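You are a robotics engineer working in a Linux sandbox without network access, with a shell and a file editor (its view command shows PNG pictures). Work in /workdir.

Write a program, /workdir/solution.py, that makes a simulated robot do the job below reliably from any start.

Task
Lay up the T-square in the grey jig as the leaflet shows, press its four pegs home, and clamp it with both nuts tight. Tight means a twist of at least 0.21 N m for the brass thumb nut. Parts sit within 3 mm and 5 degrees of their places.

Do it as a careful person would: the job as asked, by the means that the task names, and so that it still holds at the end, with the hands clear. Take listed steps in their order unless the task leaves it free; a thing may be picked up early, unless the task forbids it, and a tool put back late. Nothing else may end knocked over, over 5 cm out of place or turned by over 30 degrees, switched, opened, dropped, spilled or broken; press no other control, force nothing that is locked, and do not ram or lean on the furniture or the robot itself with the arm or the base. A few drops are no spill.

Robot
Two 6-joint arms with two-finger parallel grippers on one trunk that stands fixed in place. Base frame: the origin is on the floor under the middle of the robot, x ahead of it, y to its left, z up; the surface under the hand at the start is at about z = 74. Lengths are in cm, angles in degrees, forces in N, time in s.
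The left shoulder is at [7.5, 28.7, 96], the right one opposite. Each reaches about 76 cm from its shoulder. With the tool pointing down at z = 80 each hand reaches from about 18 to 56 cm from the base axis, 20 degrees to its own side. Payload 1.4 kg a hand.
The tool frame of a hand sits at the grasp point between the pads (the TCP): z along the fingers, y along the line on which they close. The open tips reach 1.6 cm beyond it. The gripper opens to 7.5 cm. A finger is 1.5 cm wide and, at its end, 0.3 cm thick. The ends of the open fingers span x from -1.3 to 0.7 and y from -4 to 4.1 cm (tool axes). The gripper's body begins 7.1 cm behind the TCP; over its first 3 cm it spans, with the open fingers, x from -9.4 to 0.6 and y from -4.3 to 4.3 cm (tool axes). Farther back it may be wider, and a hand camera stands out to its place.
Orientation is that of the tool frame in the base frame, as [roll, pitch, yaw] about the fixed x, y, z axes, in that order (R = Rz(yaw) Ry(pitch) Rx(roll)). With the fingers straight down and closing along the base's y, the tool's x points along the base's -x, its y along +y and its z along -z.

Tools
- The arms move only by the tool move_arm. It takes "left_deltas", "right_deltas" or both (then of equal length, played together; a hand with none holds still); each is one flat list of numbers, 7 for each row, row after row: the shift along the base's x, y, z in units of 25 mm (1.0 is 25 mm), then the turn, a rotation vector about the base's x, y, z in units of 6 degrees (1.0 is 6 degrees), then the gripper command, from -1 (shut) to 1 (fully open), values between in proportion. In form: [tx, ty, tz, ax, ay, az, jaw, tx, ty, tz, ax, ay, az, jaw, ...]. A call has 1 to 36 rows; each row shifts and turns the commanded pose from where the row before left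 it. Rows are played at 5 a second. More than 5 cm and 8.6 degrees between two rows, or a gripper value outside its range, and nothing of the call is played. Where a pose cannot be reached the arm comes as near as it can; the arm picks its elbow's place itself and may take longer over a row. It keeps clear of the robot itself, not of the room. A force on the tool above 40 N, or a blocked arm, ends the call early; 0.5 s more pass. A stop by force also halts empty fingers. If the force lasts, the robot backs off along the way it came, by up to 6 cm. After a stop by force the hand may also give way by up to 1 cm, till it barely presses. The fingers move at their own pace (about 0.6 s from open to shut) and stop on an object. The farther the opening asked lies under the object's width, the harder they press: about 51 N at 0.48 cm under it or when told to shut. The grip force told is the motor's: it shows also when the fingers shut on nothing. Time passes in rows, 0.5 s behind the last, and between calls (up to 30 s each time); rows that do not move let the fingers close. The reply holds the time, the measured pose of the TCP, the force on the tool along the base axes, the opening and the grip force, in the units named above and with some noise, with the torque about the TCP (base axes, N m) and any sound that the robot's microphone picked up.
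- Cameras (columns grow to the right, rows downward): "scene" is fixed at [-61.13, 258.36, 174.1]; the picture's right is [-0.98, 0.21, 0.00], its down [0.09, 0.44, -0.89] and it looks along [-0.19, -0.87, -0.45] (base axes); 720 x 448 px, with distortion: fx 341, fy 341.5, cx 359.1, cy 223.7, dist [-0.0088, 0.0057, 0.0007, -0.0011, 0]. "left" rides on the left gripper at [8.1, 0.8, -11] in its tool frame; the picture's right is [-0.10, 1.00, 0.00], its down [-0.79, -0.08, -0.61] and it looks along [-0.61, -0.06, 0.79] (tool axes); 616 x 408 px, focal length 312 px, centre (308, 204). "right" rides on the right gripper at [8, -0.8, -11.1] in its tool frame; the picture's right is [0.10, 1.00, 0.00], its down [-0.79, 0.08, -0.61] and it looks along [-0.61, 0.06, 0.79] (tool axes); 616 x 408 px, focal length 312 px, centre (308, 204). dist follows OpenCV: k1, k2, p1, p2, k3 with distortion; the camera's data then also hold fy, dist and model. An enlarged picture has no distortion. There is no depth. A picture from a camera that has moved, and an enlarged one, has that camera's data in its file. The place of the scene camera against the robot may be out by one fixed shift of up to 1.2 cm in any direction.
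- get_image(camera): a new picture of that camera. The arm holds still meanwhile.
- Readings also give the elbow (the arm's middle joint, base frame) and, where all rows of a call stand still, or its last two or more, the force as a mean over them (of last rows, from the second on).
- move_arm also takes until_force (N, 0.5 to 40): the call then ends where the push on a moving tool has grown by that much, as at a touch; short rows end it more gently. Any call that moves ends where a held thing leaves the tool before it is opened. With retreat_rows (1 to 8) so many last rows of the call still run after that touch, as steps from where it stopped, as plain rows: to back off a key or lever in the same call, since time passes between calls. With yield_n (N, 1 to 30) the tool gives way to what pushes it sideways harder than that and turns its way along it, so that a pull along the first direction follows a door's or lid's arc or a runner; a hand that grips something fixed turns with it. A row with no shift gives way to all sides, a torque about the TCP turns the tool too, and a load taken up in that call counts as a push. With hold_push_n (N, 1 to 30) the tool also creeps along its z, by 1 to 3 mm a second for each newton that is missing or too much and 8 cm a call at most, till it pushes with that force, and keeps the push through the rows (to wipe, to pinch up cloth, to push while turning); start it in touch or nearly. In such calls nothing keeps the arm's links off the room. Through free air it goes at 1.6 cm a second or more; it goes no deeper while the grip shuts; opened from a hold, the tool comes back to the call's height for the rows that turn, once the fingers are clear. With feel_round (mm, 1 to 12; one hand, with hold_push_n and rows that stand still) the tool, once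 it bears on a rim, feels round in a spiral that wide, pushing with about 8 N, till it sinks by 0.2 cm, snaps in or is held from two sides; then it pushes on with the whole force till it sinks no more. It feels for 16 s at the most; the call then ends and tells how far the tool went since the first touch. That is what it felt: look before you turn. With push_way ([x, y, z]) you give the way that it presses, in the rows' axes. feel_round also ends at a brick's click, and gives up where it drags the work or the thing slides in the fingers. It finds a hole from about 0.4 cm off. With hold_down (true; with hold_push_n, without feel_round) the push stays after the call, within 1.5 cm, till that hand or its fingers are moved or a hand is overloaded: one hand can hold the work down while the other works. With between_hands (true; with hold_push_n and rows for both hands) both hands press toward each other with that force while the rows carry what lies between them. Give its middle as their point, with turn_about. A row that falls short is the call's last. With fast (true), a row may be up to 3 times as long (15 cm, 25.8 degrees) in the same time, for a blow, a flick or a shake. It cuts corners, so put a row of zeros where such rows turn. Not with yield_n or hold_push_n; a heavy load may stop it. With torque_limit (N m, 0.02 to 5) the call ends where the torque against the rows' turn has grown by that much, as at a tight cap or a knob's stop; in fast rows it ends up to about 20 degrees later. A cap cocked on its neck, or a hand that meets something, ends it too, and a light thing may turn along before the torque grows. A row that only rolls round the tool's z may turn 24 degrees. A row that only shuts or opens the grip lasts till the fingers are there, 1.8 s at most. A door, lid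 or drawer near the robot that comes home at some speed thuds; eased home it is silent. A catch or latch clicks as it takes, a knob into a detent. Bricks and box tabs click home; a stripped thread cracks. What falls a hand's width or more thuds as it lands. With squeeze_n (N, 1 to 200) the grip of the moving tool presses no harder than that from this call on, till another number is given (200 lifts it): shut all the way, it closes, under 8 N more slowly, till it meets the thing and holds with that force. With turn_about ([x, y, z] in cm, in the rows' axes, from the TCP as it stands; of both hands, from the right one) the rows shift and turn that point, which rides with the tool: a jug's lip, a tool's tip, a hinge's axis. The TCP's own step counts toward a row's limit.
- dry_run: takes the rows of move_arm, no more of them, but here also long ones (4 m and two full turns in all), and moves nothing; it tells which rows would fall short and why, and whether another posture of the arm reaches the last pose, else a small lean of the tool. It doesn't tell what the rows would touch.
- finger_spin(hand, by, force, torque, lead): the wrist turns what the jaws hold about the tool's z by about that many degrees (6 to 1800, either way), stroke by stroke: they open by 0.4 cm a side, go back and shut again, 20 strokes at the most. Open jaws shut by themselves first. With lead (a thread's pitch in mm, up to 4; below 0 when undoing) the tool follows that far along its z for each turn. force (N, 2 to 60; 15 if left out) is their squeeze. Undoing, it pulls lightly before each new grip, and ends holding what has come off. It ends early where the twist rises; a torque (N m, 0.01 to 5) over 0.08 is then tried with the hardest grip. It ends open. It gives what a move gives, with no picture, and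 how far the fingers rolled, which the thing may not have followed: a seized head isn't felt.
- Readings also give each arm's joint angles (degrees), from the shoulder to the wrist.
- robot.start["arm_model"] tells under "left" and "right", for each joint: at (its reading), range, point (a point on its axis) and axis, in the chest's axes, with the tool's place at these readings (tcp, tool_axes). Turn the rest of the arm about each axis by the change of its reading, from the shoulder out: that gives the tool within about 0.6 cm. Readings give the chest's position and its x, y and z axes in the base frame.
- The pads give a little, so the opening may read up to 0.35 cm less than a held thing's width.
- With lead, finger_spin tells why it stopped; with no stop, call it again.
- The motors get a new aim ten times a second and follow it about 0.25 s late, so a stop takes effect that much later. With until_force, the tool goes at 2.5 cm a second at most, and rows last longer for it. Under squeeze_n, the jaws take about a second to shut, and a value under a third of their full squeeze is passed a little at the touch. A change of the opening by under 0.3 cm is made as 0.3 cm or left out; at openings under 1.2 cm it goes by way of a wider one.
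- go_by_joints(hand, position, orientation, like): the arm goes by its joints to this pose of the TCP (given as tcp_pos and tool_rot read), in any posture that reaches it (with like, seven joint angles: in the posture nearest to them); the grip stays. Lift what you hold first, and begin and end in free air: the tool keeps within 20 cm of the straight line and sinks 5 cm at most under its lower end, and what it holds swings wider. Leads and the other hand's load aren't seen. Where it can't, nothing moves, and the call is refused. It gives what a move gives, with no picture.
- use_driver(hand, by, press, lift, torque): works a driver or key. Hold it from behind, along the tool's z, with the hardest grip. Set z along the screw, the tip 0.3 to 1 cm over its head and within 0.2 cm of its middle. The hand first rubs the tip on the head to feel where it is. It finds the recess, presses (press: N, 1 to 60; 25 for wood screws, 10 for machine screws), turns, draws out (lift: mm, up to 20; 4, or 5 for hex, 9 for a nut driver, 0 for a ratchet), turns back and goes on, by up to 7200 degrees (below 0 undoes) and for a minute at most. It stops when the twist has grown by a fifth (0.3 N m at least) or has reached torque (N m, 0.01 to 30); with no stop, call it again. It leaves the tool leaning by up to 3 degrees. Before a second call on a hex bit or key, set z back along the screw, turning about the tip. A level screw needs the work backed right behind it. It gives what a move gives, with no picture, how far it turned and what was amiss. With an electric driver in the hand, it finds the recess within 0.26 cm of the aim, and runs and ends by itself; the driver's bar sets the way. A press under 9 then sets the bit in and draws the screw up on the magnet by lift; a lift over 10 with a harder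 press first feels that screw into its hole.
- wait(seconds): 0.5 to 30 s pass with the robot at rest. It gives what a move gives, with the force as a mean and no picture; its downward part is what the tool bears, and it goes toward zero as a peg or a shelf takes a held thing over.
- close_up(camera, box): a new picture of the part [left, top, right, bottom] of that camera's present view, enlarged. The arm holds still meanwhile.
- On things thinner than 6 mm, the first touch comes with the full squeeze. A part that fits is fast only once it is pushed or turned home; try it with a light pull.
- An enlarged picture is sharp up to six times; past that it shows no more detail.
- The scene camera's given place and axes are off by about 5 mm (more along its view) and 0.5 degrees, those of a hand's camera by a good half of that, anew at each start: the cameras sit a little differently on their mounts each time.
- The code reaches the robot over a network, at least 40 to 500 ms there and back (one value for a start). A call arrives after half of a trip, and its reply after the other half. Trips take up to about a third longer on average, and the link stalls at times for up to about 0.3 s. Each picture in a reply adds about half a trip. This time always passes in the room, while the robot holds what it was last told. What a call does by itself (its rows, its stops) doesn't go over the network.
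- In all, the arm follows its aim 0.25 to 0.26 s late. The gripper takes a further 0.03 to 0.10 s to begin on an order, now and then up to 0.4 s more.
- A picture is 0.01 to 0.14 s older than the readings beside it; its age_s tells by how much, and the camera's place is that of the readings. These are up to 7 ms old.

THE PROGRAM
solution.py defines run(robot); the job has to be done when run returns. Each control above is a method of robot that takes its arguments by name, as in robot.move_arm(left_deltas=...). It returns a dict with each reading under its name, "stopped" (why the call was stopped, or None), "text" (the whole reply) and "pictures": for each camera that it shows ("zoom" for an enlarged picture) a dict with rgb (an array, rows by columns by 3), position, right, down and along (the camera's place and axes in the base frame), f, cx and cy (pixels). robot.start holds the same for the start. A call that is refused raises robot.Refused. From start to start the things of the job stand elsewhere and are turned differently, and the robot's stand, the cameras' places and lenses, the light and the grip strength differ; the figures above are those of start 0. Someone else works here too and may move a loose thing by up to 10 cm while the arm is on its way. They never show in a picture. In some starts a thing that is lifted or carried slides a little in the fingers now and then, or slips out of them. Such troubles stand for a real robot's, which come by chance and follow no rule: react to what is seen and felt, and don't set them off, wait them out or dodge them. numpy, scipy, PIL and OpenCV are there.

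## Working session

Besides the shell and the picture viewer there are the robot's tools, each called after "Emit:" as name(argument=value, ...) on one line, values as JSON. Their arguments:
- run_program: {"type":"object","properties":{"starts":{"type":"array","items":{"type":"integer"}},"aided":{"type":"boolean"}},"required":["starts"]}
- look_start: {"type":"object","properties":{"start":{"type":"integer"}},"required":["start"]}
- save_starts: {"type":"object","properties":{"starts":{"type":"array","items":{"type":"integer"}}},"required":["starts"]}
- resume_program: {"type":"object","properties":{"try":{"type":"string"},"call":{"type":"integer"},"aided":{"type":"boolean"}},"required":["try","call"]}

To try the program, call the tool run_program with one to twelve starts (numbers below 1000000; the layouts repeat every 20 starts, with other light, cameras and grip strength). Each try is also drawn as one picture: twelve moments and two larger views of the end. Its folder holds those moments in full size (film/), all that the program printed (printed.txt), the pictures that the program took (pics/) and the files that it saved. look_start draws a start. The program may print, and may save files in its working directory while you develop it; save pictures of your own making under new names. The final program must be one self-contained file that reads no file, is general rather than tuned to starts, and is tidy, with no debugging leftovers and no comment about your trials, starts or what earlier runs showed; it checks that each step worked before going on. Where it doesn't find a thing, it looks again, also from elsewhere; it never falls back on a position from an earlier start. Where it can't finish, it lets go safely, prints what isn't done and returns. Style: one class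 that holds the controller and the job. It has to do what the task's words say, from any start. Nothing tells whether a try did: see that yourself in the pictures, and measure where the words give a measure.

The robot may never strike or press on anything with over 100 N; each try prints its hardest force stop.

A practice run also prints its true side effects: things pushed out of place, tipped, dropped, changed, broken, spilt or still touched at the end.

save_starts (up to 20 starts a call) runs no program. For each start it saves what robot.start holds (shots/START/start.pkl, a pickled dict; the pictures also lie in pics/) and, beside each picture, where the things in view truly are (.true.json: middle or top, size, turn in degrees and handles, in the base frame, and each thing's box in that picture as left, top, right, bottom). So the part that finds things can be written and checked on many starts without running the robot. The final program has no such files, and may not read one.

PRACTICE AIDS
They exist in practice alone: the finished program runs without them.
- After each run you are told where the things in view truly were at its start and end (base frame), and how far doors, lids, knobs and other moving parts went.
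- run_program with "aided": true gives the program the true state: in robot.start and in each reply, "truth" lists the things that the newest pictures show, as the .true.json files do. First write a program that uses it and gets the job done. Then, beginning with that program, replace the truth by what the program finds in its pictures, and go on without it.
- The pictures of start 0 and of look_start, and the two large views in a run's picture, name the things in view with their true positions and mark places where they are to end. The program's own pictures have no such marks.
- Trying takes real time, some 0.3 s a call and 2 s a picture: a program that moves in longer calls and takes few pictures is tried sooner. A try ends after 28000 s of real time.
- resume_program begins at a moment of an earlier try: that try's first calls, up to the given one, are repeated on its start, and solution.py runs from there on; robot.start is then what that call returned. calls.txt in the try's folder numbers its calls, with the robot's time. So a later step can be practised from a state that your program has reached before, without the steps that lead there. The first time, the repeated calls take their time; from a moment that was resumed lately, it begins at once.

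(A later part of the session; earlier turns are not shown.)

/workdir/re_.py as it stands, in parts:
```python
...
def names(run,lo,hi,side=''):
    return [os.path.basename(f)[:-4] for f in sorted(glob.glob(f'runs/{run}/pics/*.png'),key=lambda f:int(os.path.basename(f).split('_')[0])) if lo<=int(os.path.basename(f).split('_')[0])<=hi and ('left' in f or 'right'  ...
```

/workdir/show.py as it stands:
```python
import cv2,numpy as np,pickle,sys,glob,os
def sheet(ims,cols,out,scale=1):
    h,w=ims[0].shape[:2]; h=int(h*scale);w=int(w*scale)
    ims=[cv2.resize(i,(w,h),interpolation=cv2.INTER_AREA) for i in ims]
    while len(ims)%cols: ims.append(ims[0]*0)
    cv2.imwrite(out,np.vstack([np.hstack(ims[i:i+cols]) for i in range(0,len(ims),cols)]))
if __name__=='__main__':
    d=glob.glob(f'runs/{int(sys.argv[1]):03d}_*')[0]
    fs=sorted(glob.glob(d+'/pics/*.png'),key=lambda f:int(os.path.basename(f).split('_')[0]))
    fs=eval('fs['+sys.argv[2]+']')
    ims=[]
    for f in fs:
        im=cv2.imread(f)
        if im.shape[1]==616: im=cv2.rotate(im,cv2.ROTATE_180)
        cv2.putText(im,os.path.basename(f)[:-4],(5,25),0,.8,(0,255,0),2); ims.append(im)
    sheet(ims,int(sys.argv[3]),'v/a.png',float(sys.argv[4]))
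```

```bash
cd /workdir; cat src/h_job.py
```

```text
    # ------------------------------------------------------------ laying up

    def every(self, kind):
        return [part for part in self.parts if part.kind == kind]

    def next_part(self, kind, seat):
        """The part of this kind that is in a hand, or else the loose one nearest to the seat."""
        loose = [part for part in self.every(kind) if part.seat is None]
        return min(loose, key=lambda part: norm((part.pose - self.jig.pose @ seat)[:3, 3])
                   * all(hand.held is not part for hand in self.hands))

    def fetch(self, part, seat, watched=False):
        """Gets a part into a hand, while the other hand stands back or watches the seat.

        Returns the hand, and the seat turned to suit its grip.
        """
        hand = next((hand for hand in self.hands if hand.held is part), None)
        if hand and part.lost:
            try:
                self.see_held(hand, self.look(hand))
            except RuntimeError:
                self.put_back(hand)
        if hand is None or hand.held is None:
            if part.lost:
                self.seek(part)
            merit, hand, grip, part.pose = self.choose_grip(part, seat)
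            if merit < 0.1:
                raise RuntimeError(f"no hand can take the {part.kind} to its place")
        if watched:
            self.watch(self.other(hand), seat[:3, 3] + 2 * Z)
        else:
            self.park(self.other(hand))
        if hand.held is None:
            self.pick(hand, part, grip)
        return hand, inv(self.jig.pose) @ self.best_turn(hand, part, self.jig.pose @ seat, inv(hand.grip), 0.8)[1]

    def off_seat(self, part, seat, marks):
        """How far the part's marks lie beside their places, and how far above them, at the most."""
        misses = apply(inv(self.jig.pose) @ part.pose, marks) - apply(seat, marks)
        return norm(misses[:, :2], axis=1).max(), misses[:, 2].max()

    def insert(self, hand, seat, mouth, marks):
        """Lines the held part up over guides that begin at the height of mouth, and lowers it to a seat."""
        part, depth = hand.held, mouth - 0.07 - seat[2, 3]
        way = self.line_up(hand, shift(z=depth) @ seat, marks, 0.055)
        goal = shift(z=-depth) @ self.tool(hand, hand.angles + way * np.eye(6)[SHOULDER])
        self.dip(hand, way, np.clip(depth, 0.4, 0.8))
        if depth > 1:
            self.see_work(hand, marks)
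            if self.off_seat(part, seat, marks)[1] > depth - 0.15:
                raise RuntimeError(f"the {part.kind} stands on the edge of its place")
            goal = self.jig.pose @ seat @ inv(hand.grip)
        self.press(hand, goal, -3 * Z, 0.25)
        self.see_work(hand, marks)
        if self.off_seat(part, seat, marks)[1] > 0.32:
            raise RuntimeError(f"the {part.kind} does not lie flat in its place")

    def see_laid(self, shot, part, seat, reach):
        """Measures where a part lies in the jig, near a seat and at its height. Returns that pose."""
        known, part.seat, part.pose = part.seat, None, self.jig.pose @ seat
        try:
            self.see_jig(shot)
            part.pose = self.jig.pose @ seat
            self.see_loose(shot, part, reach, 0.02)
        finally:
            part.seat = known
        found = inv(self.jig.pose) @ part.pose
        return flat(*found[:2, 3], seat[2, 3], yaw_of(found))

    def count_in(self, part, seat):
        """From now on the part belongs to the jig and moves with it."""
        part.seat, part.pose = seat, self.jig.pose @ seat

    def lay(self, kind, seat, mouth, marks, slack=0.25):
        """Lays a part at a seat in the jig, and sees that it lies there after letting go."""
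        part, marks = self.next_part(kind, seat), np.outer(marks, X)
        hand, seat = self.fetch(part, seat)
        self.insert(hand, seat, mouth, marks)
        self.release(hand)
        for shot in self.second_looks(hand, part.pose[:3, 3], *[apply(part.pose, mark + AROUND) for mark in marks]):
            with contextlib.suppress(RuntimeError):
                found = self.see_laid(shot, part, seat, slack + 0.3)
                if self.off_seat(part, seat, marks)[0] < slack:
                    return self.count_in(part, seat if kind == "nut" else found)
        raise RuntimeError(f"the {kind} is not in its place")

    def draw_jig(self):
        """Draws the jig nearer, since its far stud lies beyond the reach of both hands."""
        head = self.jig.home @ shift(y=HEAD)
        self.slide_jig(shift(-np.clip(head[0, 3] - 46, 0, 7)) @ head @ turn(Z, -6) @ shift(y=-HEAD))

    def rake(self, stem):
        """Swings the stem's tail toward the robot, dragging it along under the shut finger tips."""
        hand = self.nearest_hand(apply(stem.pose, TAIL * X))
        near = np.sign(apply(inv(stem.pose), hand.arm.points[0])[1])
        hand.jaw = -1.0
        self.park(self.other(hand))

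        def swung(degrees):
            return flat(*stem.pose[:2, 3], self.floor, yaw_of(stem.pose)) @ shift(8.4) @ turn(Z, -near * degrees) @ shift(-8.4)

        swings, grip = np.arange(-10, 36), tipped((-13, 0, 0.05), 0, 34)
        eases = np.array([self.ease(hand, stem, swung(swing), grip, 5.6) for swing in swings])
        swing = swings[eases > eases.max() - 0.3].mean()
        tips = apply(stem.pose, (-6.5, -0.6 * near, 0.5)), apply(swung(swing + 2 * np.sign(swing)), (-6.5, -0.6 * near, 0.8))
        first, last = (self.steepest(hand, tip, near * (10 + side * swing / 2), room=room)
                       for tip, side, room in zip(tips, (1, -1), (13, 19)))
        self.route(hand, shift(z=2) @ first)
        self.press(hand, first, -7 * Z)
        path = np.linspace(*[self.solve(hand, tool, hand.angles)[0] for tool in (first, last)], 16)
        self.play((hand, self.lead(hand, path[1:], 2 * unit(tips[1] - tips[0]) - 7 * Z)), hold=2)
        self.relax(hand)
        self.rise(hand, 3)
        stem.pose = swung(swing) @ shift(-14) @ turn(Y, -2.3) @ shift(14)
        self.seek(stem)

    def lay_stem(self):
        """Lays the stem in the jig a little short of its stop, holding it by its tail."""
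        stem, seat = self.every("stem")[0], shift(y=-2) @ STEM_SEAT
        if not any(hand.held for hand in self.hands):
            self.seek(stem)
            for enough in (0.6, 0.6, 0.5, 0.35, 0.2):
                if self.choose_grip(stem, seat)[0] > enough:
                    break
                self.rake(stem)
        self.lay("stem", seat, FENCE, (-11, -2), slack=0.6)

    def see_stem(self, hand, seat):
        """Measures the stem, which is expected at a seat, against the jig."""
        stem, head = self.every("stem")[0], apply(self.jig.pose, (0, HEAD, 4))
        self.count_in(stem, seat)
        self.route(hand, self.steepest(hand, head, -20 * hand.aside, shift(2, 0, -6)))
        shot = self.look(hand, apply(self.jig.pose, grid((-8, 8), (HEAD - 3, HEAD + 3), [4])))
        self.count_in(stem, self.see_laid(shot, stem, seat, 2.2))

    def push_stem_home(self):
        """Pushes the stem by its tail end against the stop at the head."""
        stem, hand = self.every("stem")[0], self.nearest_hand(apply(self.jig.pose, TAIL * Y))
        for beyond in (1.7, 2.1, 2.5):
            tail, short = stem.seat[1, 3] - 14, STEM_SEAT[1, 3] - stem.seat[1, 3]
            self.shove(hand, self.jig.pose @ tipped((0, tail - 2, 2.7), 90, 33), (short + beyond) * self.jig.pose[:3, 1])
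            self.see_stem(hand, shift(y=short) @ stem.seat)
            if stem.seat[1, 3] > STEM_SEAT[1, 3] - 0.1:
                return
        raise RuntimeError("the stem does not lie against its stop")

    def lay_filler(self, side):
        """Pushes the stem's head out of the bay on this side (1: the far one), and lays a filler there."""
        stem, hand = self.every("stem")[0], self.nearest_hand(apply(self.jig.pose, TAIL * Y))
        for attempt in range(4):
            inside, edge = side * apply(stem.seat, 12 * X)[0], apply(stem.seat, (8, -1.9 * side, 0))[0]
            if inside < (-0.15 if side > 0 else 0.1) or any(one.held for one in self.hands):
                return self.lay("filler", shift(4.75 if side > 0 else -4.81, HEAD, 3.55), FENCE, (-2.85, 2.85))
            start, way = (edge + 1.3, inside + 1.0) if side > 0 else (edge - 2.0, inside + 1.7)
            self.shove(hand, self.jig.pose @ tipped((start, 7, 2.8), 0, 30), -side * (way + 0.3 * attempt) * self.jig.pose[:3, 0])
            self.see_stem(hand, STEM_SEAT)
        raise RuntimeError("the stem lies in the filler's way")

    def peg_seat(self, bore):
        """The seat of a peg, under the hole in the red cheek that is nearest to this place along the head."""
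        holes = apply(self.every("red cheek")[0].seat, np.outer(BORES, X))
        return shift(*holes[np.abs(holes[:, 0] - bore).argmin(), :2], PEG_HOME)

    def drive(self, hand):
        """Presses the held peg down ever harder, until it is heard to snap home, and lets go."""
        for force in range(7, 32, 4):
            if "snap" not in self.heard:
                self.play((hand, [hand.angles + self.effort(hand, hand.angles, -force * Z)]), hold=3)
        self.release(hand)

    def set_peg(self, bore):
        """Sets a peg into its hole, with the other hand watching from the side, and presses it down."""
        marks, peg = np.zeros((1, 3)), self.next_part("peg", self.peg_seat(bore))
        hand, seat = self.fetch(peg, shift(z=0.3) @ self.peg_seat(bore), watched=True)
        seat, self.heard = shift(z=-0.3) @ seat, ""
        self.dip(hand, self.line_up(hand, shift(z=STACK - 0.05 - PEG_HOME) @ seat, marks, 0.04, self.other(hand)), 0.8)
        self.see_jig(self.look(hand, box_of(peg, 2)))
        if self.off_seat(peg, seat, marks)[1] > 1.6:
            raise RuntimeError("the peg stands on the edge of its hole")
        self.press(hand, self.jig.pose @ shift(z=0.6) @ seat @ inv(hand.grip), -3 * Z, 0.25)
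        self.off_seat(peg, seat, marks)
        self.drive(hand)
        self.count_in(peg, seat)

    def see_proud(self, hand, part):
        """How far a peg or a nut stands above its seat."""
        for shot in self.second_looks(hand, part.pose[:3, 3], box_of(part, 2)):
            with contextlib.suppress(RuntimeError):
                self.see_jig(shot)
                return self.see_height(shot, part)
        raise RuntimeError(f"the {part.kind} is not at its place")

    def check_peg(self, bore):
        """Sees that a peg is home, and grips and presses it again while it is not."""
        peg = min(self.every("peg"), key=lambda peg: norm((peg.pose - self.jig.pose @ self.peg_seat(bore))[:3, 3]))
        hand = min(self.hands, key=lambda hand: norm((self.tool(hand) - peg.pose)[:3, 3]))
        for _ in range(3):
            proud = self.see_proud(hand, peg)
            if proud < (0.25 if "snap" in self.heard else 0.12):
                return
            _, hand, grip, where = self.choose_grip(placed(peg, shift(z=proud) @ peg.pose), shift(z=0.3) @ peg.seat)
            self.park(self.other(hand))
            hand.jaw, self.heard, hold = 2.6 / 3.75 - 1, "", inv(self.jig.pose) @ where @ grip
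            self.route(hand, shift(z=2.5) @ self.jig.pose @ hold)
            self.see_jig(self.look(hand, box_of(peg, 2)))
            self.travel(hand, self.jig.pose @ hold, step=0.8)
            self.grasp(hand, peg, self.jig.pose @ hold)
            self.drive(hand)
        raise RuntimeError("the peg does not go home")

    # ------------------------------------------------------------ clamping

    def nut_on(self, side):
        return max(self.every("nut"), key=lambda nut: side * nut.seat[0, 3])

    def choose_stroke(self, nut):
        """The hand, its first pose in the nut's frame, and the degrees of the longest easy stroke."""
        choices = []
        for hand in self.hands:
            headings = bearing(hand.arm, nut.pose[:3, 3]) - yaw_of(nut.pose) + span(90, 7.5)
            for tilt in range(14, 44, 4):
                grip = tipped((tilt / 60 - 0.8, 0, 0.75), 0, tilt)
                easy = [heading for heading in headings if self.ease(hand, nut, nut.pose @ turn(Z, heading), grip, 4.9) > 0.7]
                sweep = (len(easy) - 1) // 4 * 30
                if sweep > 0:
                    choices.append((sweep + 5 * hand.aside - 0.1 * tilt, hand, turn(Z, np.mean(easy) + sweep / 2) @ grip, sweep))
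        if not choices:
            raise RuntimeError("no hand can turn the nut")
        return max(choices, key=lambda choice: choice[0])[1:]

    def see_nut(self, hand, nut):
        """Shifts the jig to where a look at this nut puts it."""
        expected = nut.pose
        try:
            self.see_loose(self.look(hand, box_of(nut, 1)), nut, 0.8)
        finally:
            self.jig.lost = nut.lost
        self.put_jig(shift(*(nut.pose - expected)[:3, 3]) @ self.jig.pose)

    def swing(self, hand, nut, first, angles, **options):
        """Takes the tool round a nut, through these clockwise angles from its first pose."""
        path = [hand.angles]
        for angle in angles:
            path.append(self.solve(hand, nut.pose @ turn(Z, -angle) @ first, path[-1])[0])
        return self.play((hand, self.lead(hand, np.array(path[1:]))), **options)

    def work_nut(self, nut, squeeze, stroke):
        """Grips a nut again and again for a stroke, until stroke(hand, first pose, degrees) says enough."""
        hand, first, sweep = self.choose_stroke(nut)
        self.park(self.other(hand))
        hand.jaw = 4.9 / 3.75 - 1
        self.route(hand, shift(z=2.5) @ nut.pose @ first)
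        self.see_nut(hand, nut)
        self.travel(hand, nut.pose @ first, step=0.8)
        for count in itertools.count(1):
            if nut.turned > 1.6 * FREE_RUN:
                raise RuntimeError("the nut does not come down on the bar")
            want = self.solve(hand, nut.pose @ first, hand.angles)[0]
            self.settle(hand, want, self.leverage(hand, want, [nut.pose[:3, 3]], (0.6, 0.6, 1), 2), 0.24)
            self.set_jaw(0, hand, squeeze=squeeze)
            if not 2.5 < hand.width < 3.1:
                raise RuntimeError("the nut is not between the fingers")
            before = self.tool(hand)
            try:
                enough = stroke(hand, first, sweep)
            finally:
                made = -wrap(yaw_of(self.tool(hand) @ inv(before)) + 90) + 90
                nut.turned += made
                nut.seat[2, 3] = max(NUT_START - nut.turned / 360 * PITCH, NUT_HOME - 0.05)
                self.put_jig(self.jig.pose)
            self.anchor(hand, hand.angles)
            self.set_jaw(4.9, hand)
            if enough:
                break
            self.swing(hand, nut, first, np.linspace(made, 0, int(abs(made) / 15) + 3)[1:], fast=True)
            if count % 6 == 0:
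                self.see_nut(hand, nut)
        self.rise(hand, 2.5)
        return hand

    def run_down(self, side, degrees=np.inf):
        """Spins a nut down in a light grip, until it has made so many degrees in all or is snug."""
        nut = self.nut_on(side)

        def stroke(hand, first, sweep):
            left = degrees - nut.turned
            sweep = np.clip(left, 15, sweep)
            if nut.turned + sweep < FREE_RUN - 150:
                return self.swing(hand, nut, first, np.arange(15, sweep + 1, 15), fast=True)
            return self.swing(hand, nut, first, np.arange(7.5, sweep + 1, 7.5), torque_limit=0.13) or left < sweep + 15

        self.work_nut(nut, 10, stroke)

    def tighten(self, side):
        """Turns a nut on in a hard grip, by small steps, until the wrist reads the full twist."""
        nut = self.nut_on(side)

        def stroke(hand, first, sweep):
            angle, step = wrap(yaw_of(nut.pose @ first @ inv(self.tool(hand)))), 1.0
            while angle < sweep and hand.torque[2] < TIGHT:
                angle, before = angle + step, self.tool(hand)
                self.swing(hand, nut, first, [angle])
                step = min(step + 1, 3) if yaw_of(before @ inv(self.tool(hand))) > 0.7 * step else 1.0
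            return hand.torque[2] >= TIGHT

        hand = self.work_nut(nut, 200, stroke)
        if nut.seat[2, 3] + self.see_proud(hand, nut) > NUT_HOME + 0.3:
            raise RuntimeError("the nut is not down on the bar")

    def return_jig(self):
        if norm(gap(self.jig.home, self.jig.pose)[:2]) > 1.2:
            self.slide_jig(self.jig.home)

    # ------------------------------------------------------------ the job as a whole

    def steps(self):
        """Each step in words, its method and that method's arguments, in the leaflet's order."""
        return [("find the jig and the parts", self.find_things),
                ("draw the jig within reach", self.draw_jig),
                ("lay the dark cheek", self.lay, "dark cheek", shift(0, HEAD, BED), FENCE, (-7.2, 7.2)),
                ("lay the stem", self.lay_stem),
                ("push the stem to its stop", self.push_stem_home),
                ("lay the far filler", self.lay_filler, 1),
                ("lay the near filler", self.lay_filler, -1),
                ("lay the red cheek", self.lay, "red cheek", shift(0, HEAD, 4.05), FENCE, (-7.2, 7.2)),
                *[step for number, bore in enumerate(BORES[::-1], 1) for step in (
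                    (f"set peg {number} in", self.set_peg, bore), (f"press peg {number} home", self.check_peg, bore))],
                ("lay the bar", self.lay, "bar", shift(0, HEAD, STACK), STUD_TOP, (-STUD, STUD)),
                ("set the far nut on", self.lay, "nut", shift(STUD, HEAD, NUT_START), STUD_TOP, [0]),
                ("set the near nut on", self.lay, "nut", shift(-STUD, HEAD, NUT_START), STUD_TOP, [0]),
                ("run the far nut down", self.run_down, 1, FREE_RUN),
                ("run the near nut down snug", self.run_down, -1),
                ("make the far nut snug", self.run_down, 1),
                ("tighten the far nut", self.tighten, 1),
                ("tighten the near nut", self.tighten, -1)]

    def regroup(self):
        """After a mishap: lets go of all but a carried part, lifts the hands and finds the jig again."""
        for hand in self.hands:
            self.anchor(hand, hand.angles)
            if hand.held and hand.width < hand.held.size[1] - 0.5:
                hand.held.lost, hand.held = True, None
            if not hand.held and hand.jaw == -1 and hand.width > 0.3:
                self.set_jaw(hand.width + 1.2, hand)
            if self.tool(hand)[2, 3] < self.floor + 11:
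                self.rise(hand, 3.5)
        if self.jig.lost:
            self.seek_jig()

    def attempt(self, name, step, *arguments):
        """Does a step, and after a mishap tries it again. Returns whether it is done."""
        for count in range(TRIES):
            try:
                if count:
                    self.regroup()
                step(*arguments)
                return True
            except (RuntimeError, ValueError, self.robot.Refused) as mishap:
                print(f"While trying to {name}: {mishap}.")
        return False

    def clear_hands(self):
        self.regroup()
        for hand in self.hands:
            if hand.held:
                self.put_back(hand)
        for hand in self.hands:
            self.park(hand)

    def run(self):
        for hand in self.hands:
            self.find_mount(hand)
        undone = self.steps()
        while undone and self.attempt(*undone[0]):
            undone.pop(0)
        undone = [step[0] for step in undone]
        closing = [("put down what the hands hold", self.clear_hands)] * bool(undone)
        closing += [("slide the jig back", self.return_jig)] * (self.jig.home is not None)
        undone += [step[0] for step in closing + [("take the hands away", self.clear_hands)] if not self.attempt(*step)]
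        print("Not done: " + "; ".join(undone) + "." if undone else "The T-square is laid up, pegged and clamped.")


def run(robot):
    TSquareJob(robot).run()
```

```bash
cd /workdir; cat exp_full.py; echo ------; cat devhook.py; echo ------; cat common.py; echo -----; cat mk.sh; echo ----; cat t23.py; echo; echo -----; grep -n "def rake" -A60 src_ctx6a/h_job.py | head -90
```

```text
import resource, traceback
_at=TSquareJob.attempt
def _attempt(s,name,step,*a):
    s.index=getattr(s,'index',0)
    checkpoint(s,f'{s.index:02d}'); log('## STEP',s.index,name,'cpu',round(time.process_time()),'real',time.strftime('%H:%M:%S'),'rss',resource.getrusage(0).ru_maxrss//1024)
    def logged(*a):
        try: return step(*a)
        except Exception as e:
            log('!! MISHAP',s.robot.n,repr(e),[f.name for f in traceback.extract_tb(e.__traceback__)][1:]); raise
    r=_at(s,name,logged,*a); s.index+=1
    if s.index>STOP: raise SystemExit
    return r
TSquareJob.attempt=_attempt
_sw=TSquareJob.swing
def _swing(s,hand,nut,first,angles,**k):
    r=_sw(s,hand,nut,first,angles,**k)
    if hand.jaw<-.9: log('   sw',s.robot.n,round(nut.turned),round(angles[-1],1),round(wrap(yaw_of(nut.pose@first@inv(s.tool(hand)))-90)+90,1),hand.width,apply(inv(nut.pose)@s.tool(hand)@inv(turn(Z,-angles[-1])@first),[0,0,0]),hand.force,hand.torque[2])
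    return r
TSquareJob.swing=_swing
_sh=TSquareJob.see_height
def _seeh(s,shot,p):
    r=_sh(s,shot,p); log('  height',p.kind,round(r,2),round(p.seat[2,3],2),s.heard); return r
TSquareJob.see_height=_seeh
_ci=TSquareJob.count_in
def _count(s,p,seat):
    log('  IN',p.kind,seat[:3,3],round(yaw_of(seat),2),apply(seat,[12,0,0]) if p.kind=='stem' else ''); _ci(s,p,seat)
TSquareJob.count_in=_count
_sk=TSquareJob.seek
def _seek(s,p):
    was=p.pose; _sk(s,p); log('  seek',p.kind,was[:3,3],round(yaw_of(was),1),'->',p.pose[:3,3],round(yaw_of(p.pose),1),round(lean_of(p.pose),1))
TSquareJob.seek=_seek
_sj=TSquareJob.slide_jig
def _slide(s,goal):
    _sj(s,goal); log('  jig',s.jig.pose[:3,3],round(yaw_of(s.jig.pose),1),'goal',goal[:3,3],round(yaw_of(goal),1))
TSquareJob.slide_jig=_slide
verbose('drive','rake')
STOP=99
def run(robot):
    s=begin(robot)
    if STATE is not None:
        s.find_mount=lambda h:None; st=TSquareJob.steps(s)[s.index:]; TSquareJob.steps=lambda s:st; TSquareJob.find_mount=lambda s,h:None; del s.find_mount
    try: s.run()
    except SystemExit: pass
    log('## END',s.robot.n,s.reply['t'],time.process_time())
------

import pickle, time, sys, base64, os
np.set_printoptions(precision=2,suppress=True,linewidth=170)
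DEG=np.array([1,1,1,57.3,57.3,57.3])
class Tap:
    def __init__(s,robot,n=0): s.r=robot; s.start=robot.start; s.n=n; s.Refused=robot.Refused
    def __getattr__(s,name):
        def f(**k):
            try: r=getattr(s.r,name)(**k)
            except s.Refused as e: log('   [refused]',s.n,name,e); raise
            s.n+=1
            if r.get('stopped'): log('   [stop]',s.n,r['stopped'])
            for key in r:
                if 'reach' in key: log('   [reach]',s.n,key,r[key])
            snd=[l for l in r['text'].split('\n') if 'sound' in l.lower() or 'heard' in l.lower() or 'micro' in l.lower()]
            if snd: log('   [snd]',s.n,snd)
            return r
        return f
_LOG=open('log.txt','w')
def log(*a): print(*a,file=_LOG,flush=True)
_mv=make_view
def make_view(p):
    v=_mv(p); v.rgb=p['rgb']; return v
_al=align
METS=[]
def align(*a,**k):
    r=_al(*a,**k); METS.append(r[1:]); return r
_tr=TSquareJob.track
DUMP=True
def _track(s,shots,things,pivot,spread,shifts):
    METS.clear()
    met,m=_tr(s,shots,things,pivot,spread,shifts)
    log(f'   see {[x.n for x in shots]} {shots[0].hand.side[0]} {things[0].kind} {met:.2f}/{len(METS)//2}',None if m is None else untwist(inv(pivot)@m@pivot)*DEG)
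    for shot in shots if DUMP else []:
        fn=f'see_{shot.n:04d}.pkl'
        rec=pickle.load(open(fn,'rb')) if os.path.exists(fn) else dict(side=shot.hand.side,width=shot.hand.width,tool=shot.gripper.pose,views=[(cv2.imencode('.jpg',v.rgb,[1,95])[1],v.focal,v.centre) for v in shot.views],fits=[])
        sc=s.scene()
        rec['camera']=shot.camera
        rec['fits'].append(dict(camera=shot.camera,grippers=[(h.width,s.tool(h)) for h in s.hands],shots=[x.n for x in shots],scene=[(t.kind,t.pose) for t in sc],things=[[i for i,t in enumerate(sc) if t is u][0] for u in things],move=m,pivot=pivot,spread=spread,shifts=shifts.astype('float16'),met=met))
        pickle.dump(rec,open(fn,'wb'))
    return met,m
TSquareJob.track=_track
_lk=TSquareJob.look
def _look(s,*a):
    shot=_lk(s,*a); shot.n=s.robot.n; return shot
TSquareJob.look=_look
def checkpoint(s,name):
    st={k:v for k,v in vars(s).items() if k not in('robot','reply')}
    pickle.dump((s.robot.n,st),open(f'ck_{name}.pkl','wb')); log('== checkpoint',name,'call',s.robot.n,'t',s.reply['t'])
def begin(robot):
    if STATE is None: return TSquareJob(Tap(robot))
    n,st=pickle.loads(base64.b64decode(STATE)); s=TSquareJob.__new__(TSquareJob); vars(s).update(st); s.robot=Tap(robot,n); s.reply=robot.start; s.heard=''
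    for t in s.parts:
        new=make_part(t.kind)
        for k,v in vars(new).items():
            if k in('shape','size','holes','period') or not hasattr(t,k): setattr(t,k,v)
    s.jig.shape=jig_shape()
    return s
def verbose(*names):
    for name in names:
        def mk(name,f):
            def g(s,*a,**k):
                n,t=s.robot.n,s.reply['t']; r=f(s,*a,**k); log(f'  {name} calls {n}-{s.robot.n} {s.reply["t"]-t:.0f}s',*([r] if isinstance(r,(float,bool,np.bool_)) else [])); return r
            return g
        setattr(TSquareJob,name,mk(name,getattr(TSquareJob,name)))
verbose('pick','line_up','slide_jig')
_os=TSquareJob.off_seat
def _off(s,p,seat,marks):
    r=_os(s,p,seat,marks); log('  off_seat',p.kind,np.array(r),untwist(inv(s.jig.pose@seat)@p.pose)*DEG); return r
TSquareJob.off_seat=_off
_cg=TSquareJob.choose_grip
def _cgr(s,p,seat):
    r=_cg(s,p,seat); log('  grip',p.kind,round(r[0],2),r[1].side,apply(r[2],[.66,0,1.6]),round(180-lean_of(r[2])),'at',r[3][:3,3],round(yaw_of(r[3]))); return r
TSquareJob.choose_grip=_cgr

_se=search
def search(shots,screens,thing,plane,area,count):
    r=_se(shots,screens,thing,plane,area,count); log('   search',thing.kind,[(round(float(m),2),w[:3,3].round(1).tolist(),round(yaw_of(w))) for m,w in r]); return r
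_sp=search_pegs
def search_pegs(*a):
    r=_sp(*a); log('   search pegs',[(round(float(m),2),w[:3,3].round(1).tolist()) for m,w in r]); return r
------
_pl2=TSquareJob.play
def pl(s,*p,**k):
    _pl2(s,*p,**k); h=p[0][0]; log('    play',s.robot.n,apply(inv(s.jig.pose)@s.tool(h),[.66,0,1.6]),h.force,h.torque,h.width)
def loud(on=True): TSquareJob.play=pl if on else _pl2
def err(s,part,seat): return untwist(inv(s.jig.pose@seat)@part.pose)*DEG
def check(s,R,*parts):
    head=apply(s.jig.pose,[0,HEAD,4])
    s.route(R,s.steepest(R,head,-20*R.aside,shift(2,0,-6)))
    shot=s.look(R,apply(s.jig.pose,grid((-8,8),(HEAD-3,HEAD+3),[4]))); s.see_jig(shot)
    for p in parts:
        s.see_loose(shot,p,0.8,3); p.seat=inv(s.jig.pose)@p.pose; log('  IN JIG',p.kind,untwist(p.seat)*DEG,apply(p.seat,[14,0,0]) if p.kind=='stem' else '')
def kinds(s,k): return [p for p in s.parts if p.kind==k]
-----
# usage: sh mk.sh [checkpoint.pkl]
cat src/[a-h]_*.py > solution.py
if [ -n "$1" ]; then python - "$1" >> solution.py <<'P'
import sys,base64,pickle
b=open(sys.argv[1],'rb').read(); print("\nSTATE=%r"%base64.b64encode(b)); print('call',pickle.loads(b)[0],file=sys.stderr)
P
else echo "STATE=None" >> solution.py; fi
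cat devhook.py common.py exp.py >> solution.py
python -m py_compile solution.py
----
from re_ import *
run='048_start22'; s=load(f'runs/{run}/ck_04.pkl'); stem=part_of(s,'stem')
shots=[mk(run,s,n) for n in ('147_right','151_right','154_right')]
s.views=lambda h,p: iter(shots)
_t=s.track
def tr(*a):
    r=_t(*a); print('  ',round(r[0],2),(r[1]@a[1][0].pose)[:3,3],untwist(r[1]@a[1][0].pose@turn(Z,-90))[3:]*57.3); return r
s.track=tr
s.hands[1].angles=shots[0].angles
t=time.time(); s.seek(stem); print(stem.pose[:3,3],yaw_of(stem.pose),lean_of(stem.pose),time.time()-t)
sheet([overlay(sh,sh.views[0],[stem],[sh.gripper]) for sh in shots],2,'v/a.png',1)
s=load(f'runs/{run}/ck_03.pkl'); stem=part_of(s,'stem'); stem.pose=shift(1.4)@stem.pose
s.park=s.seek=s.relax=s.rise=s.press=lambda *a:None
def route(h,g): h.angles=s.solve(h,g)[0]; print('route',h.angles)
s.route=route
def play(p,**k):
    h,aims=p; print(np.array(aims)[::3])
s.play=play
_l=s.lead
def lead(h,path,f):
    for a in path[::2]:
        t=s.tool(h,a); print(a,apply(t,[.66,0,1.6]),round(180-lean_of(t)),round(s.clearance(t,0,[s.jig]+s.every('filler')+s.every('peg')),2), apply(t,[9,0,-11.3])[2])
    return _l(h,path,f)
s.lead=lead
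s.rake(stem)

-----
93:    def rake(self, stem):
94-        """Swings the stem's tail toward the robot: first off its batten, then over the board."""
95-        hand = self.nearest_hand(apply(stem.pose, TAIL * X))
96-        near = np.sign(apply(inv(stem.pose), hand.arm.points[0])[1])
97-        hand.jaw = -1.0
98-        self.park(self.other(hand))
99-
100-        def swung(degrees):
101-            return stem.pose @ shift(8.4) @ turn(Z, -near * degrees) @ shift(-8.4)
102-
103-        def hook(pull):
104-            return self.steepest(hand, apply(stem.pose, (-6.5, near * (pull - 3.5), -0.25)), near * (25 - 3 * pull))
105-
106-        swings, grip = np.arange(-10, 36), tipped((-13, 0, 0.05), 0, 34)
107-        eases = np.array([self.ease(hand, stem, swung(swing), grip, 5.6) for swing in swings])
108-        swing = swings[eases > eases.max() - 0.3].mean()
109-        if swing > 17:
110-            self.route(hand, shift(z=3) @ hook(0))
111-            self.see_loose(self.look(hand), stem, 1.2)
112-            self.travel(hand, hook(0), step=0.8)
113-            self.travel(hand, hook(1), hook(2.5), hook(5.3), step=0.4)
114-            self.travel(hand, shift(0.5, 0, 0.5) @ self.tool(hand), shift(z=4) @ self.tool(hand), step=1)
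115-            stem.pose = swung(15) @ shift(8.4) @ turn(Y, -2.3) @ shift(-8.4)
116-        else:
117-            first, last = (self.steepest(hand, apply(swung(degrees), (-12, 0, 0.5)), near * (10 + swing / 2 - degrees))
118-                           for degrees in (0, 1.15 * swing))
119-            self.route(hand, shift(z=2) @ first)
120-            self.press(hand, first, -7 * Z)
121-            self.travel(hand, last, step=0.4, force=1.5 * unit((last - first)[:3, 3]) - 7 * Z)
122-            self.relax(hand)
123-            self.travel(hand, shift(z=3) @ self.tool(hand), step=1)
124-            stem.pose = swung(swing)
125-        stem.lost = True
126-        self.seek(stem)
127-
128-    def lay_stem(self):
129-        """Lays the stem in the jig a little short of its stop, holding it by its tail."""
130-        stem, seat = self.every("stem")[0], shift(y=-2) @ STEM_SEAT
131-        if not any(hand.held for hand in self.hands):
132-            if stem.lost:
133-                self.seek(stem)
134-            for enough in (0.6, 0.6, 0.5, 0.35, 0.2):
135-                if self.choose_grip(stem, seat)[0] > enough:
136-                    break
137-                self.rake(stem)
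138-        self.lay("stem", seat, FENCE, (-11, -2), slack=0.6)
139-
140-    def see_stem(self, hand, seat):
141-        """Measures the stem, which is expected at a seat, against the jig."""
142-        stem, head = self.every("stem")[0], apply(self.jig.pose, (0, HEAD, 4))
143-        self.count_in(stem, seat)
144-        self.route(hand, self.steepest(hand, head, -20 * hand.aside, shift(2, 0, -6)))
145-        shot = self.look(hand, apply(self.jig.pose, grid((-8, 8), (HEAD - 3, HEAD + 3), [4])))
146-        self.count_in(stem, self.see_laid(shot, stem, seat, 2.2))
147-
148-    def push_stem_home(self):
149-        """Pushes the stem by its tail end against the stop at the head."""
150-        stem, hand = self.every("stem")[0], self.nearest_hand(apply(self.jig.pose, TAIL * Y))
151-        for beyond in (1.7, 2.1, 2.5):
152-            tail, short = stem.seat[1, 3] - 14, STEM_SEAT[1, 3] - stem.seat[1, 3]
153-            self.shove(hand, self.jig.pose @ tipped((0, tail - 2, 2.7), 90, 33), (short + beyond) * self.jig.pose[:3, 1])
```

View /workdir/start0/pics/000_scene.png

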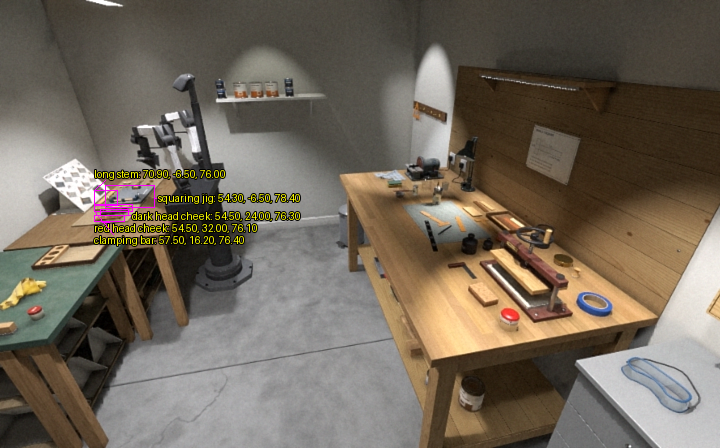

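```bash
cd /workdir; for r in 048_start21 048_start23; do echo == $r; awk '/## STEP 3 /,/## STEP 4 /' runs/$r/log.txt | cut -c1-190 | head -60; done; cat off.py re_.py vs.py; ls runs/048_start21 | grep -v see_ | head -40
```

```text
== 048_start21
## STEP 3 lay the stem cpu 20 real 14:42:20 rss 195
  grip stem -5.61 right [-13.     0.     0.05] 38 at [70.65 -6.9  75.8 ] 89
   see [88] r stem 0.78/2 [ 0.25 -0.46  0.2  -0.96 -0.38  1.18]
  seek stem [68.95 -6.37 75.63] 75.2 -> [68.75 -6.04 75.51] 75.3 3.0
  rake calls 83-94 29s
  grip stem -0.71 right [-13.     0.     0.05] 38 at [68.75 -6.04 75.51] 75
  seek stem [67.37 -5.55 75.5 ] 65.3 -> [67.92 -5.74 75.62] 68.2 3.1
  rake calls 94-103 23s
  grip stem 0.75 right [-13.     0.     0.05] 38 at [67.92 -5.74 75.62] 68
  grip stem 0.75 right [-13.     0.     0.05] 38 at [67.92 -5.74 75.62] 68
   see [107] r stem 0.87/2 [-0.12 -0.    0.08  0.57  0.62 -0.49]
   see [110] r stem 0.85/2 [ 0.12  0.16 -0.09  0.4   0.09  0.03]
   see [121] r stem 0.83/2 [-0.12 -0.    0.04 -0.42 -0.2  -0.34]
  pick calls 103-121 35s
   see [126] r jig 0.69/6 [ 0.1  -0.18 -0.16  0.02  0.14 -0.44]
   see [126] r stem 0.89/2 [ 0.02  0.02 -0.05 -0.41  0.2   0.28]
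   see [134] r jig 0.69/6 [-0.06  0.09  0.03  0.04 -0.04  0.11]
   see [134] r stem 0.89/2 [-0.   -0.    0.   -0.11  0.09  0.13]
   see [143] r jig 0.69/6 [-0.07  0.05 -0.03 -0.03  0.05  0.11]
   see [143] r stem 0.89/2 [-0.   -0.    0.   -0.04  0.11  0.07]
   see [151] r jig 0.69/6 [ 0.06 -0.04  0.    0.04 -0.01 -0.09]
   see [151] r stem 0.89/2 [ 0.    0.   -0.    0.06  0.1  -0.01]
  line_up calls 121-151 49s 1.5426266069493924
   see [156] r jig 0.69/6 [-0.02  0.06 -0.03 -0.    0.06  0.02]
   see [156] r stem 0.91/2 [-0.01  0.    0.01  0.08 -0.07 -0.02]
  off_seat stem [0.1  0.08] [-0.03  0.12  0.09  0.44 -0.19  0.48]
   see [162] r jig 0.67/6 [ 0.11 -0.16  0.08 -0.07 -0.13 -0.14]
   see [162] r stem 0.89/2 [ 0.07  0.11 -0.02 -0.   -0.01  0.58]
  off_seat stem [ 0.12 -0.02] [ 0.07  0.11 -0.02 -0.   -0.01  0.58]
  IN stem [-0.11 -2.53  3.55] 90.58 [-0.24  9.47  3.55]
== checkpoint 04 call 162 t 305.6
## STEP 4 push the stem to its stop cpu 32 real 14:46:28 rss 195
== 048_start23
## STEP 3 lay the stem cpu 21 real 14:42:41 rss 196
  grip stem -6.94 right [-13.     0.     0.05] 38 at [71.1  -7.35 75.8 ] 89
   see [106] r stem 0.81/2 [ 0.21 -0.73  0.22 -1.31 -0.28  0.4 ]
  seek stem [69.67 -6.84 75.64] 74.4 -> [69.73 -6.8  75.59] 73.6 3.2
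  rake calls 101-112 25s
  grip stem -0.75 right [-13.     0.     0.05] 38 at [69.73 -6.8  75.59] 74
  seek stem [68.17 -6.17 75.58] 62.1 -> [68.45 -6.53 75.57] 65.6 3.2
  rake calls 112-121 20s
  grip stem 0.86 right [-13.     0.     0.05] 38 at [68.45 -6.53 75.57] 66
  grip stem 0.86 right [-13.     0.     0.05] 38 at [68.45 -6.53 75.57] 66
   see [125] r stem 0.93/2 [-0.18  0.01  0.11  0.6   0.7  -0.6 ]
   see [128] r stem 0.90/2 [ 0.2   0.22 -0.03  0.37  0.05  0.14]
   [stop] 137 stopped in row 7 (right hand): the held thing left the tool; the commanded pose is now the measured one
!! MISHAP 138 RuntimeError('a move ended early: stopped in row 7 (right hand): the held thing left the tool; the commanded pose is now the measured one') ['lay_stem', 'lay', 'fetch', 'g', 'p
  seek stem [68.25 -6.66 78.06] 64.1 -> [68.87 -5.69 75.16] 63.1 0.2
  grip stem 0.8 right [-13.     0.     0.05] 38 at [68.87 -5.69 75.16] 63
  grip stem 0.8 right [-13.     0.     0.05] 38 at [68.87 -5.69 75.16] 63
   see [148] r stem 0.84/2 [-0.85  0.3   0.5   0.49 -2.08  1.57]
   see [151] r stem 0.87/2 [ 0.52 -0.01  0.01  0.21 -0.23 -0.07]
   see [158] r stem 0.88/2 [-0.22  0.    0.1  -0.48 -0.15 -0.61]
  pick calls 144-158 22s
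   see [163] r jig 0.63/6 [-0.04 -0.03 -0.1   0.22  0.02 -0.21]
   see [163] r stem 0.91/2 [ 0.82  0.   -0.62 -0.31 -0.1   0.19]
   see [172] r jig 0.67/6 [-0.04  0.02  0.03 -0.02 -0.04  0.13]
   see [172] r stem 0.91/2 [ 0.   -0.   -0.   -0.    0.09  0.05]
  line_up calls 158-172 19s 1.6215473471728483
   see [177] r jig 0.70/6 [ 0.03  0.08 -0.07  0.01  0.08 -0.09]
   see [177] r stem 0.92/2 [ 0.   -0.   -0.    0.05 -0.   -0.01]
  off_seat stem [0.16 0.05] [-0.15  0.03  0.05 -0.25 -0.08 -0.13]
   see [183] r jig 0.71/6 [ 0.04 -0.1   0.11 -0.04 -0.01 -0.06]
   see [183] r stem 0.90/2 [-0.05  0.02 -0.03 -0.   -0.   -0.06]
  off_seat stem [ 0.06 -0.03] [-0.05  0.02 -0.03 -0.   -0.   -0.06]
  IN stem [-0.02 -2.65  3.55] 89.94 [-0.01  9.35  3.55]
== checkpoint 04 call 183 t 292.3
## STEP 4 push the stem to its stop cpu 37 real 14:46:25 rss 196
import pickle,glob,sys,time
exec(compile(''.join(open(f).read() for f in sorted(glob.glob('/workdir/src/[a-h]_*.py'))),'all','exec'))
from show import sheet
np.set_printoptions(precision=2,suppress=True,linewidth=170)
DEG=np.array([1,1,1,57.3,57.3,57.3])
def load(fn):
    n,st=pickle.load(open(fn,'rb')); s=TSquareJob.__new__(TSquareJob); vars(s).update(st); return s
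def part_of(s,k,i=0): return [p for p in s.parts if p.kind==k][i]
# rebuild shots from a run's pics
from vs import *
import json,os
def pic(run,name):
    p=json.load(open(f'runs/{run}/pics/{name}.json')); p['rgb']=cv2.imread(f'runs/{run}/pics/{name}.png')[:,:,::-1]
    if 'f' not in p: p['f']=p.get('focal_px',p.get('focal'))
    return p
def mk(run,s,name,width=0.0):
    side=name.split('_')[1]; hand=s.hands[side=='right']
    st=pickle.load(open(f'runs/{run}/ck_00.pkl','rb'))[1]; h0=st['hands'][side=='right']
    nominal=inv(h0.reading)@camera_of(pic(run,'000_'+side))
    p=pic(run,name); reading=camera_of(p)@inv(nominal)
    ang=inverse(hand.arm,reading)[0]; tool=s.tool(hand,ang)
    v=make_view(p); v.rgb=np.ascontiguousarray(p['rgb'])
    return Record(camera=tool@hand.mount,views=[v],hand=hand,angles=ang,gripper=Record(shape=gripper_shape(width),pose=tool,blur=.2))
def names(run,lo,hi,side=''):
    return [os.path.basename(f)[:-4] for f in sorted(glob.glob(f'runs/{run}/pics/*.png'),key=lambda f:int(os.path.basename(f).split('_')[0])) if lo<=int(os.path.basename(f).split('_')[0])<=hi and ('left' in f or 'right' in f) and side in f]
# python vs.py RUN n1,n2[:view] cols scale [raw]
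from off import *
_sh={}
def shp(k):
    if k not in _sh: _sh[k]=jig_shape() if k=='jig' else socket_shape() if k=='socket' else make_part(k).shape
    return _sh[k]
def loadsee(run,n):
    d=run if '_' in run else glob.glob(f'runs/{int(run):03d}_*')[0][5:]
    r=pickle.load(open(f'runs/{d}/see_{n:04d}.pkl','rb'))
    views=[]
    for b,f,c in r['views']:
        rgb=cv2.imdecode(b,1); v=make_view(dict(rgb=rgb,f=f,cx=c[0],cy=c[1])); v.rgb=rgb; views.append(v)
    shot=Record(camera=r['camera'],views=views,gripper=Record(shape=gripper_shape(round(r['width'],2)),pose=r['tool'],blur=.2))
    return r,shot
def overlay(shot,v,things,others,scale=1):
    im=cv2.resize((255*(v.rgb[:,:,::-1]/255.)**.75).astype('uint8'),None,fx=scale,fy=scale,interpolation=cv2.INTER_CUBIC)
    cols=((0,255,0),(255,0,255),(0,255,255),(255,255,0),(0,0,255))
    for i,t in enumerate(things):
        P,_=outline(t,shot.camera[:3,3],others); P=apply(inv(shot.camera),P)
        for a,b in pixels(v,P[P[:,2]>1]):
            if abs(a)+abs(b)<3000: cv2.circle(im,(int(((a+.5)*scale-.5)*16),int(((b+.5)*scale-.5)*16)),14,cols[i%5],-1,cv2.LINE_AA,4)
    return cv2.rotate(im,cv2.ROTATE_180)
if __name__=='__main__':
    ims=[];sc=float(sys.argv[4])
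    for a in sys.argv[2].split(','):
        n,_,vi=a.partition(':'); r,shot=loadsee(sys.argv[1],int(n))
        scene=[Record(kind=k,shape=shp(k),pose=p) for k,p in r['fits'][-1]['scene']]; th=[]
        for f in r['fits']:
            for i in f['things']:
                scene[i].pose=r['camera']@inv(f.get('camera',r['camera']))@(np.eye(4) if f['move'] is None else f['move'])@f['scene'][i][1]; th.append(scene[i])
        scene+=[Record(shape=gripper_shape(round(w,2)),pose=p) for w,p in f.get('grippers',[])]
        for k in ([int(c) for c in vi] if vi else range(len(shot.views))):
            im=overlay(shot,shot.views[k],th if len(sys.argv)<6 else [],scene+[shot.gripper],sc); cv2.putText(im,f'{n}:{k}',(5,20),0,.6,(0,255,0),2); ims.append(im)
    sheet(ims,int(sys.argv[3]),'v/a.png',1)
calls.txt
ck_00.pkl
ck_01.pkl
ck_02.pkl
ck_03.pkl
ck_04.pkl
ck_05.pkl
ck_06.pkl
ck_07.pkl
ck_08.pkl
ck_09.pkl
ck_10.pkl
ck_11.pkl
ck_12.pkl
ck_13.pkl
ck_14.pkl
ck_15.pkl
ck_16.pkl
ck_17.pkl
ck_18.pkl
ck_19.pkl
ck_20.pkl
ck_21.pkl
ck_22.pkl
ck_23.pkl
ck_24.pkl
ck_25.pkl
film
film.png
log.txt
pics
printed.txt
solution.py
```

```bash
cd /workdir; python - <<'P'
from re_ import *
print(names('048_start21',80,112))
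ims=[cv2.rotate(cv2.imread(f'runs/048_start21/pics/{n}.png'),cv2.ROTATE_180) for n in names('048_start21',80,112)]
sheet(ims[:6],2,'v/a.png',1)
P
cat shots/0/*scene.true.json 2>/dev/null | head -60; ls shots | head -30; ls shots/0 shots/0/pics
```

```text
['086_left', '090_left', '095_left', '101_left', '110_right']
0
1
10
11
12
13
14
15
16
17
18
19
2
3
4
5
6
7
8
9
shots/0:
pics
start.pkl

shots/0/pics:
000_left.json
000_left.png
000_left.true.json
000_right.json
000_right.png
000_right.true.json
000_scene.json
000_scene.png
000_scene.true.json
```

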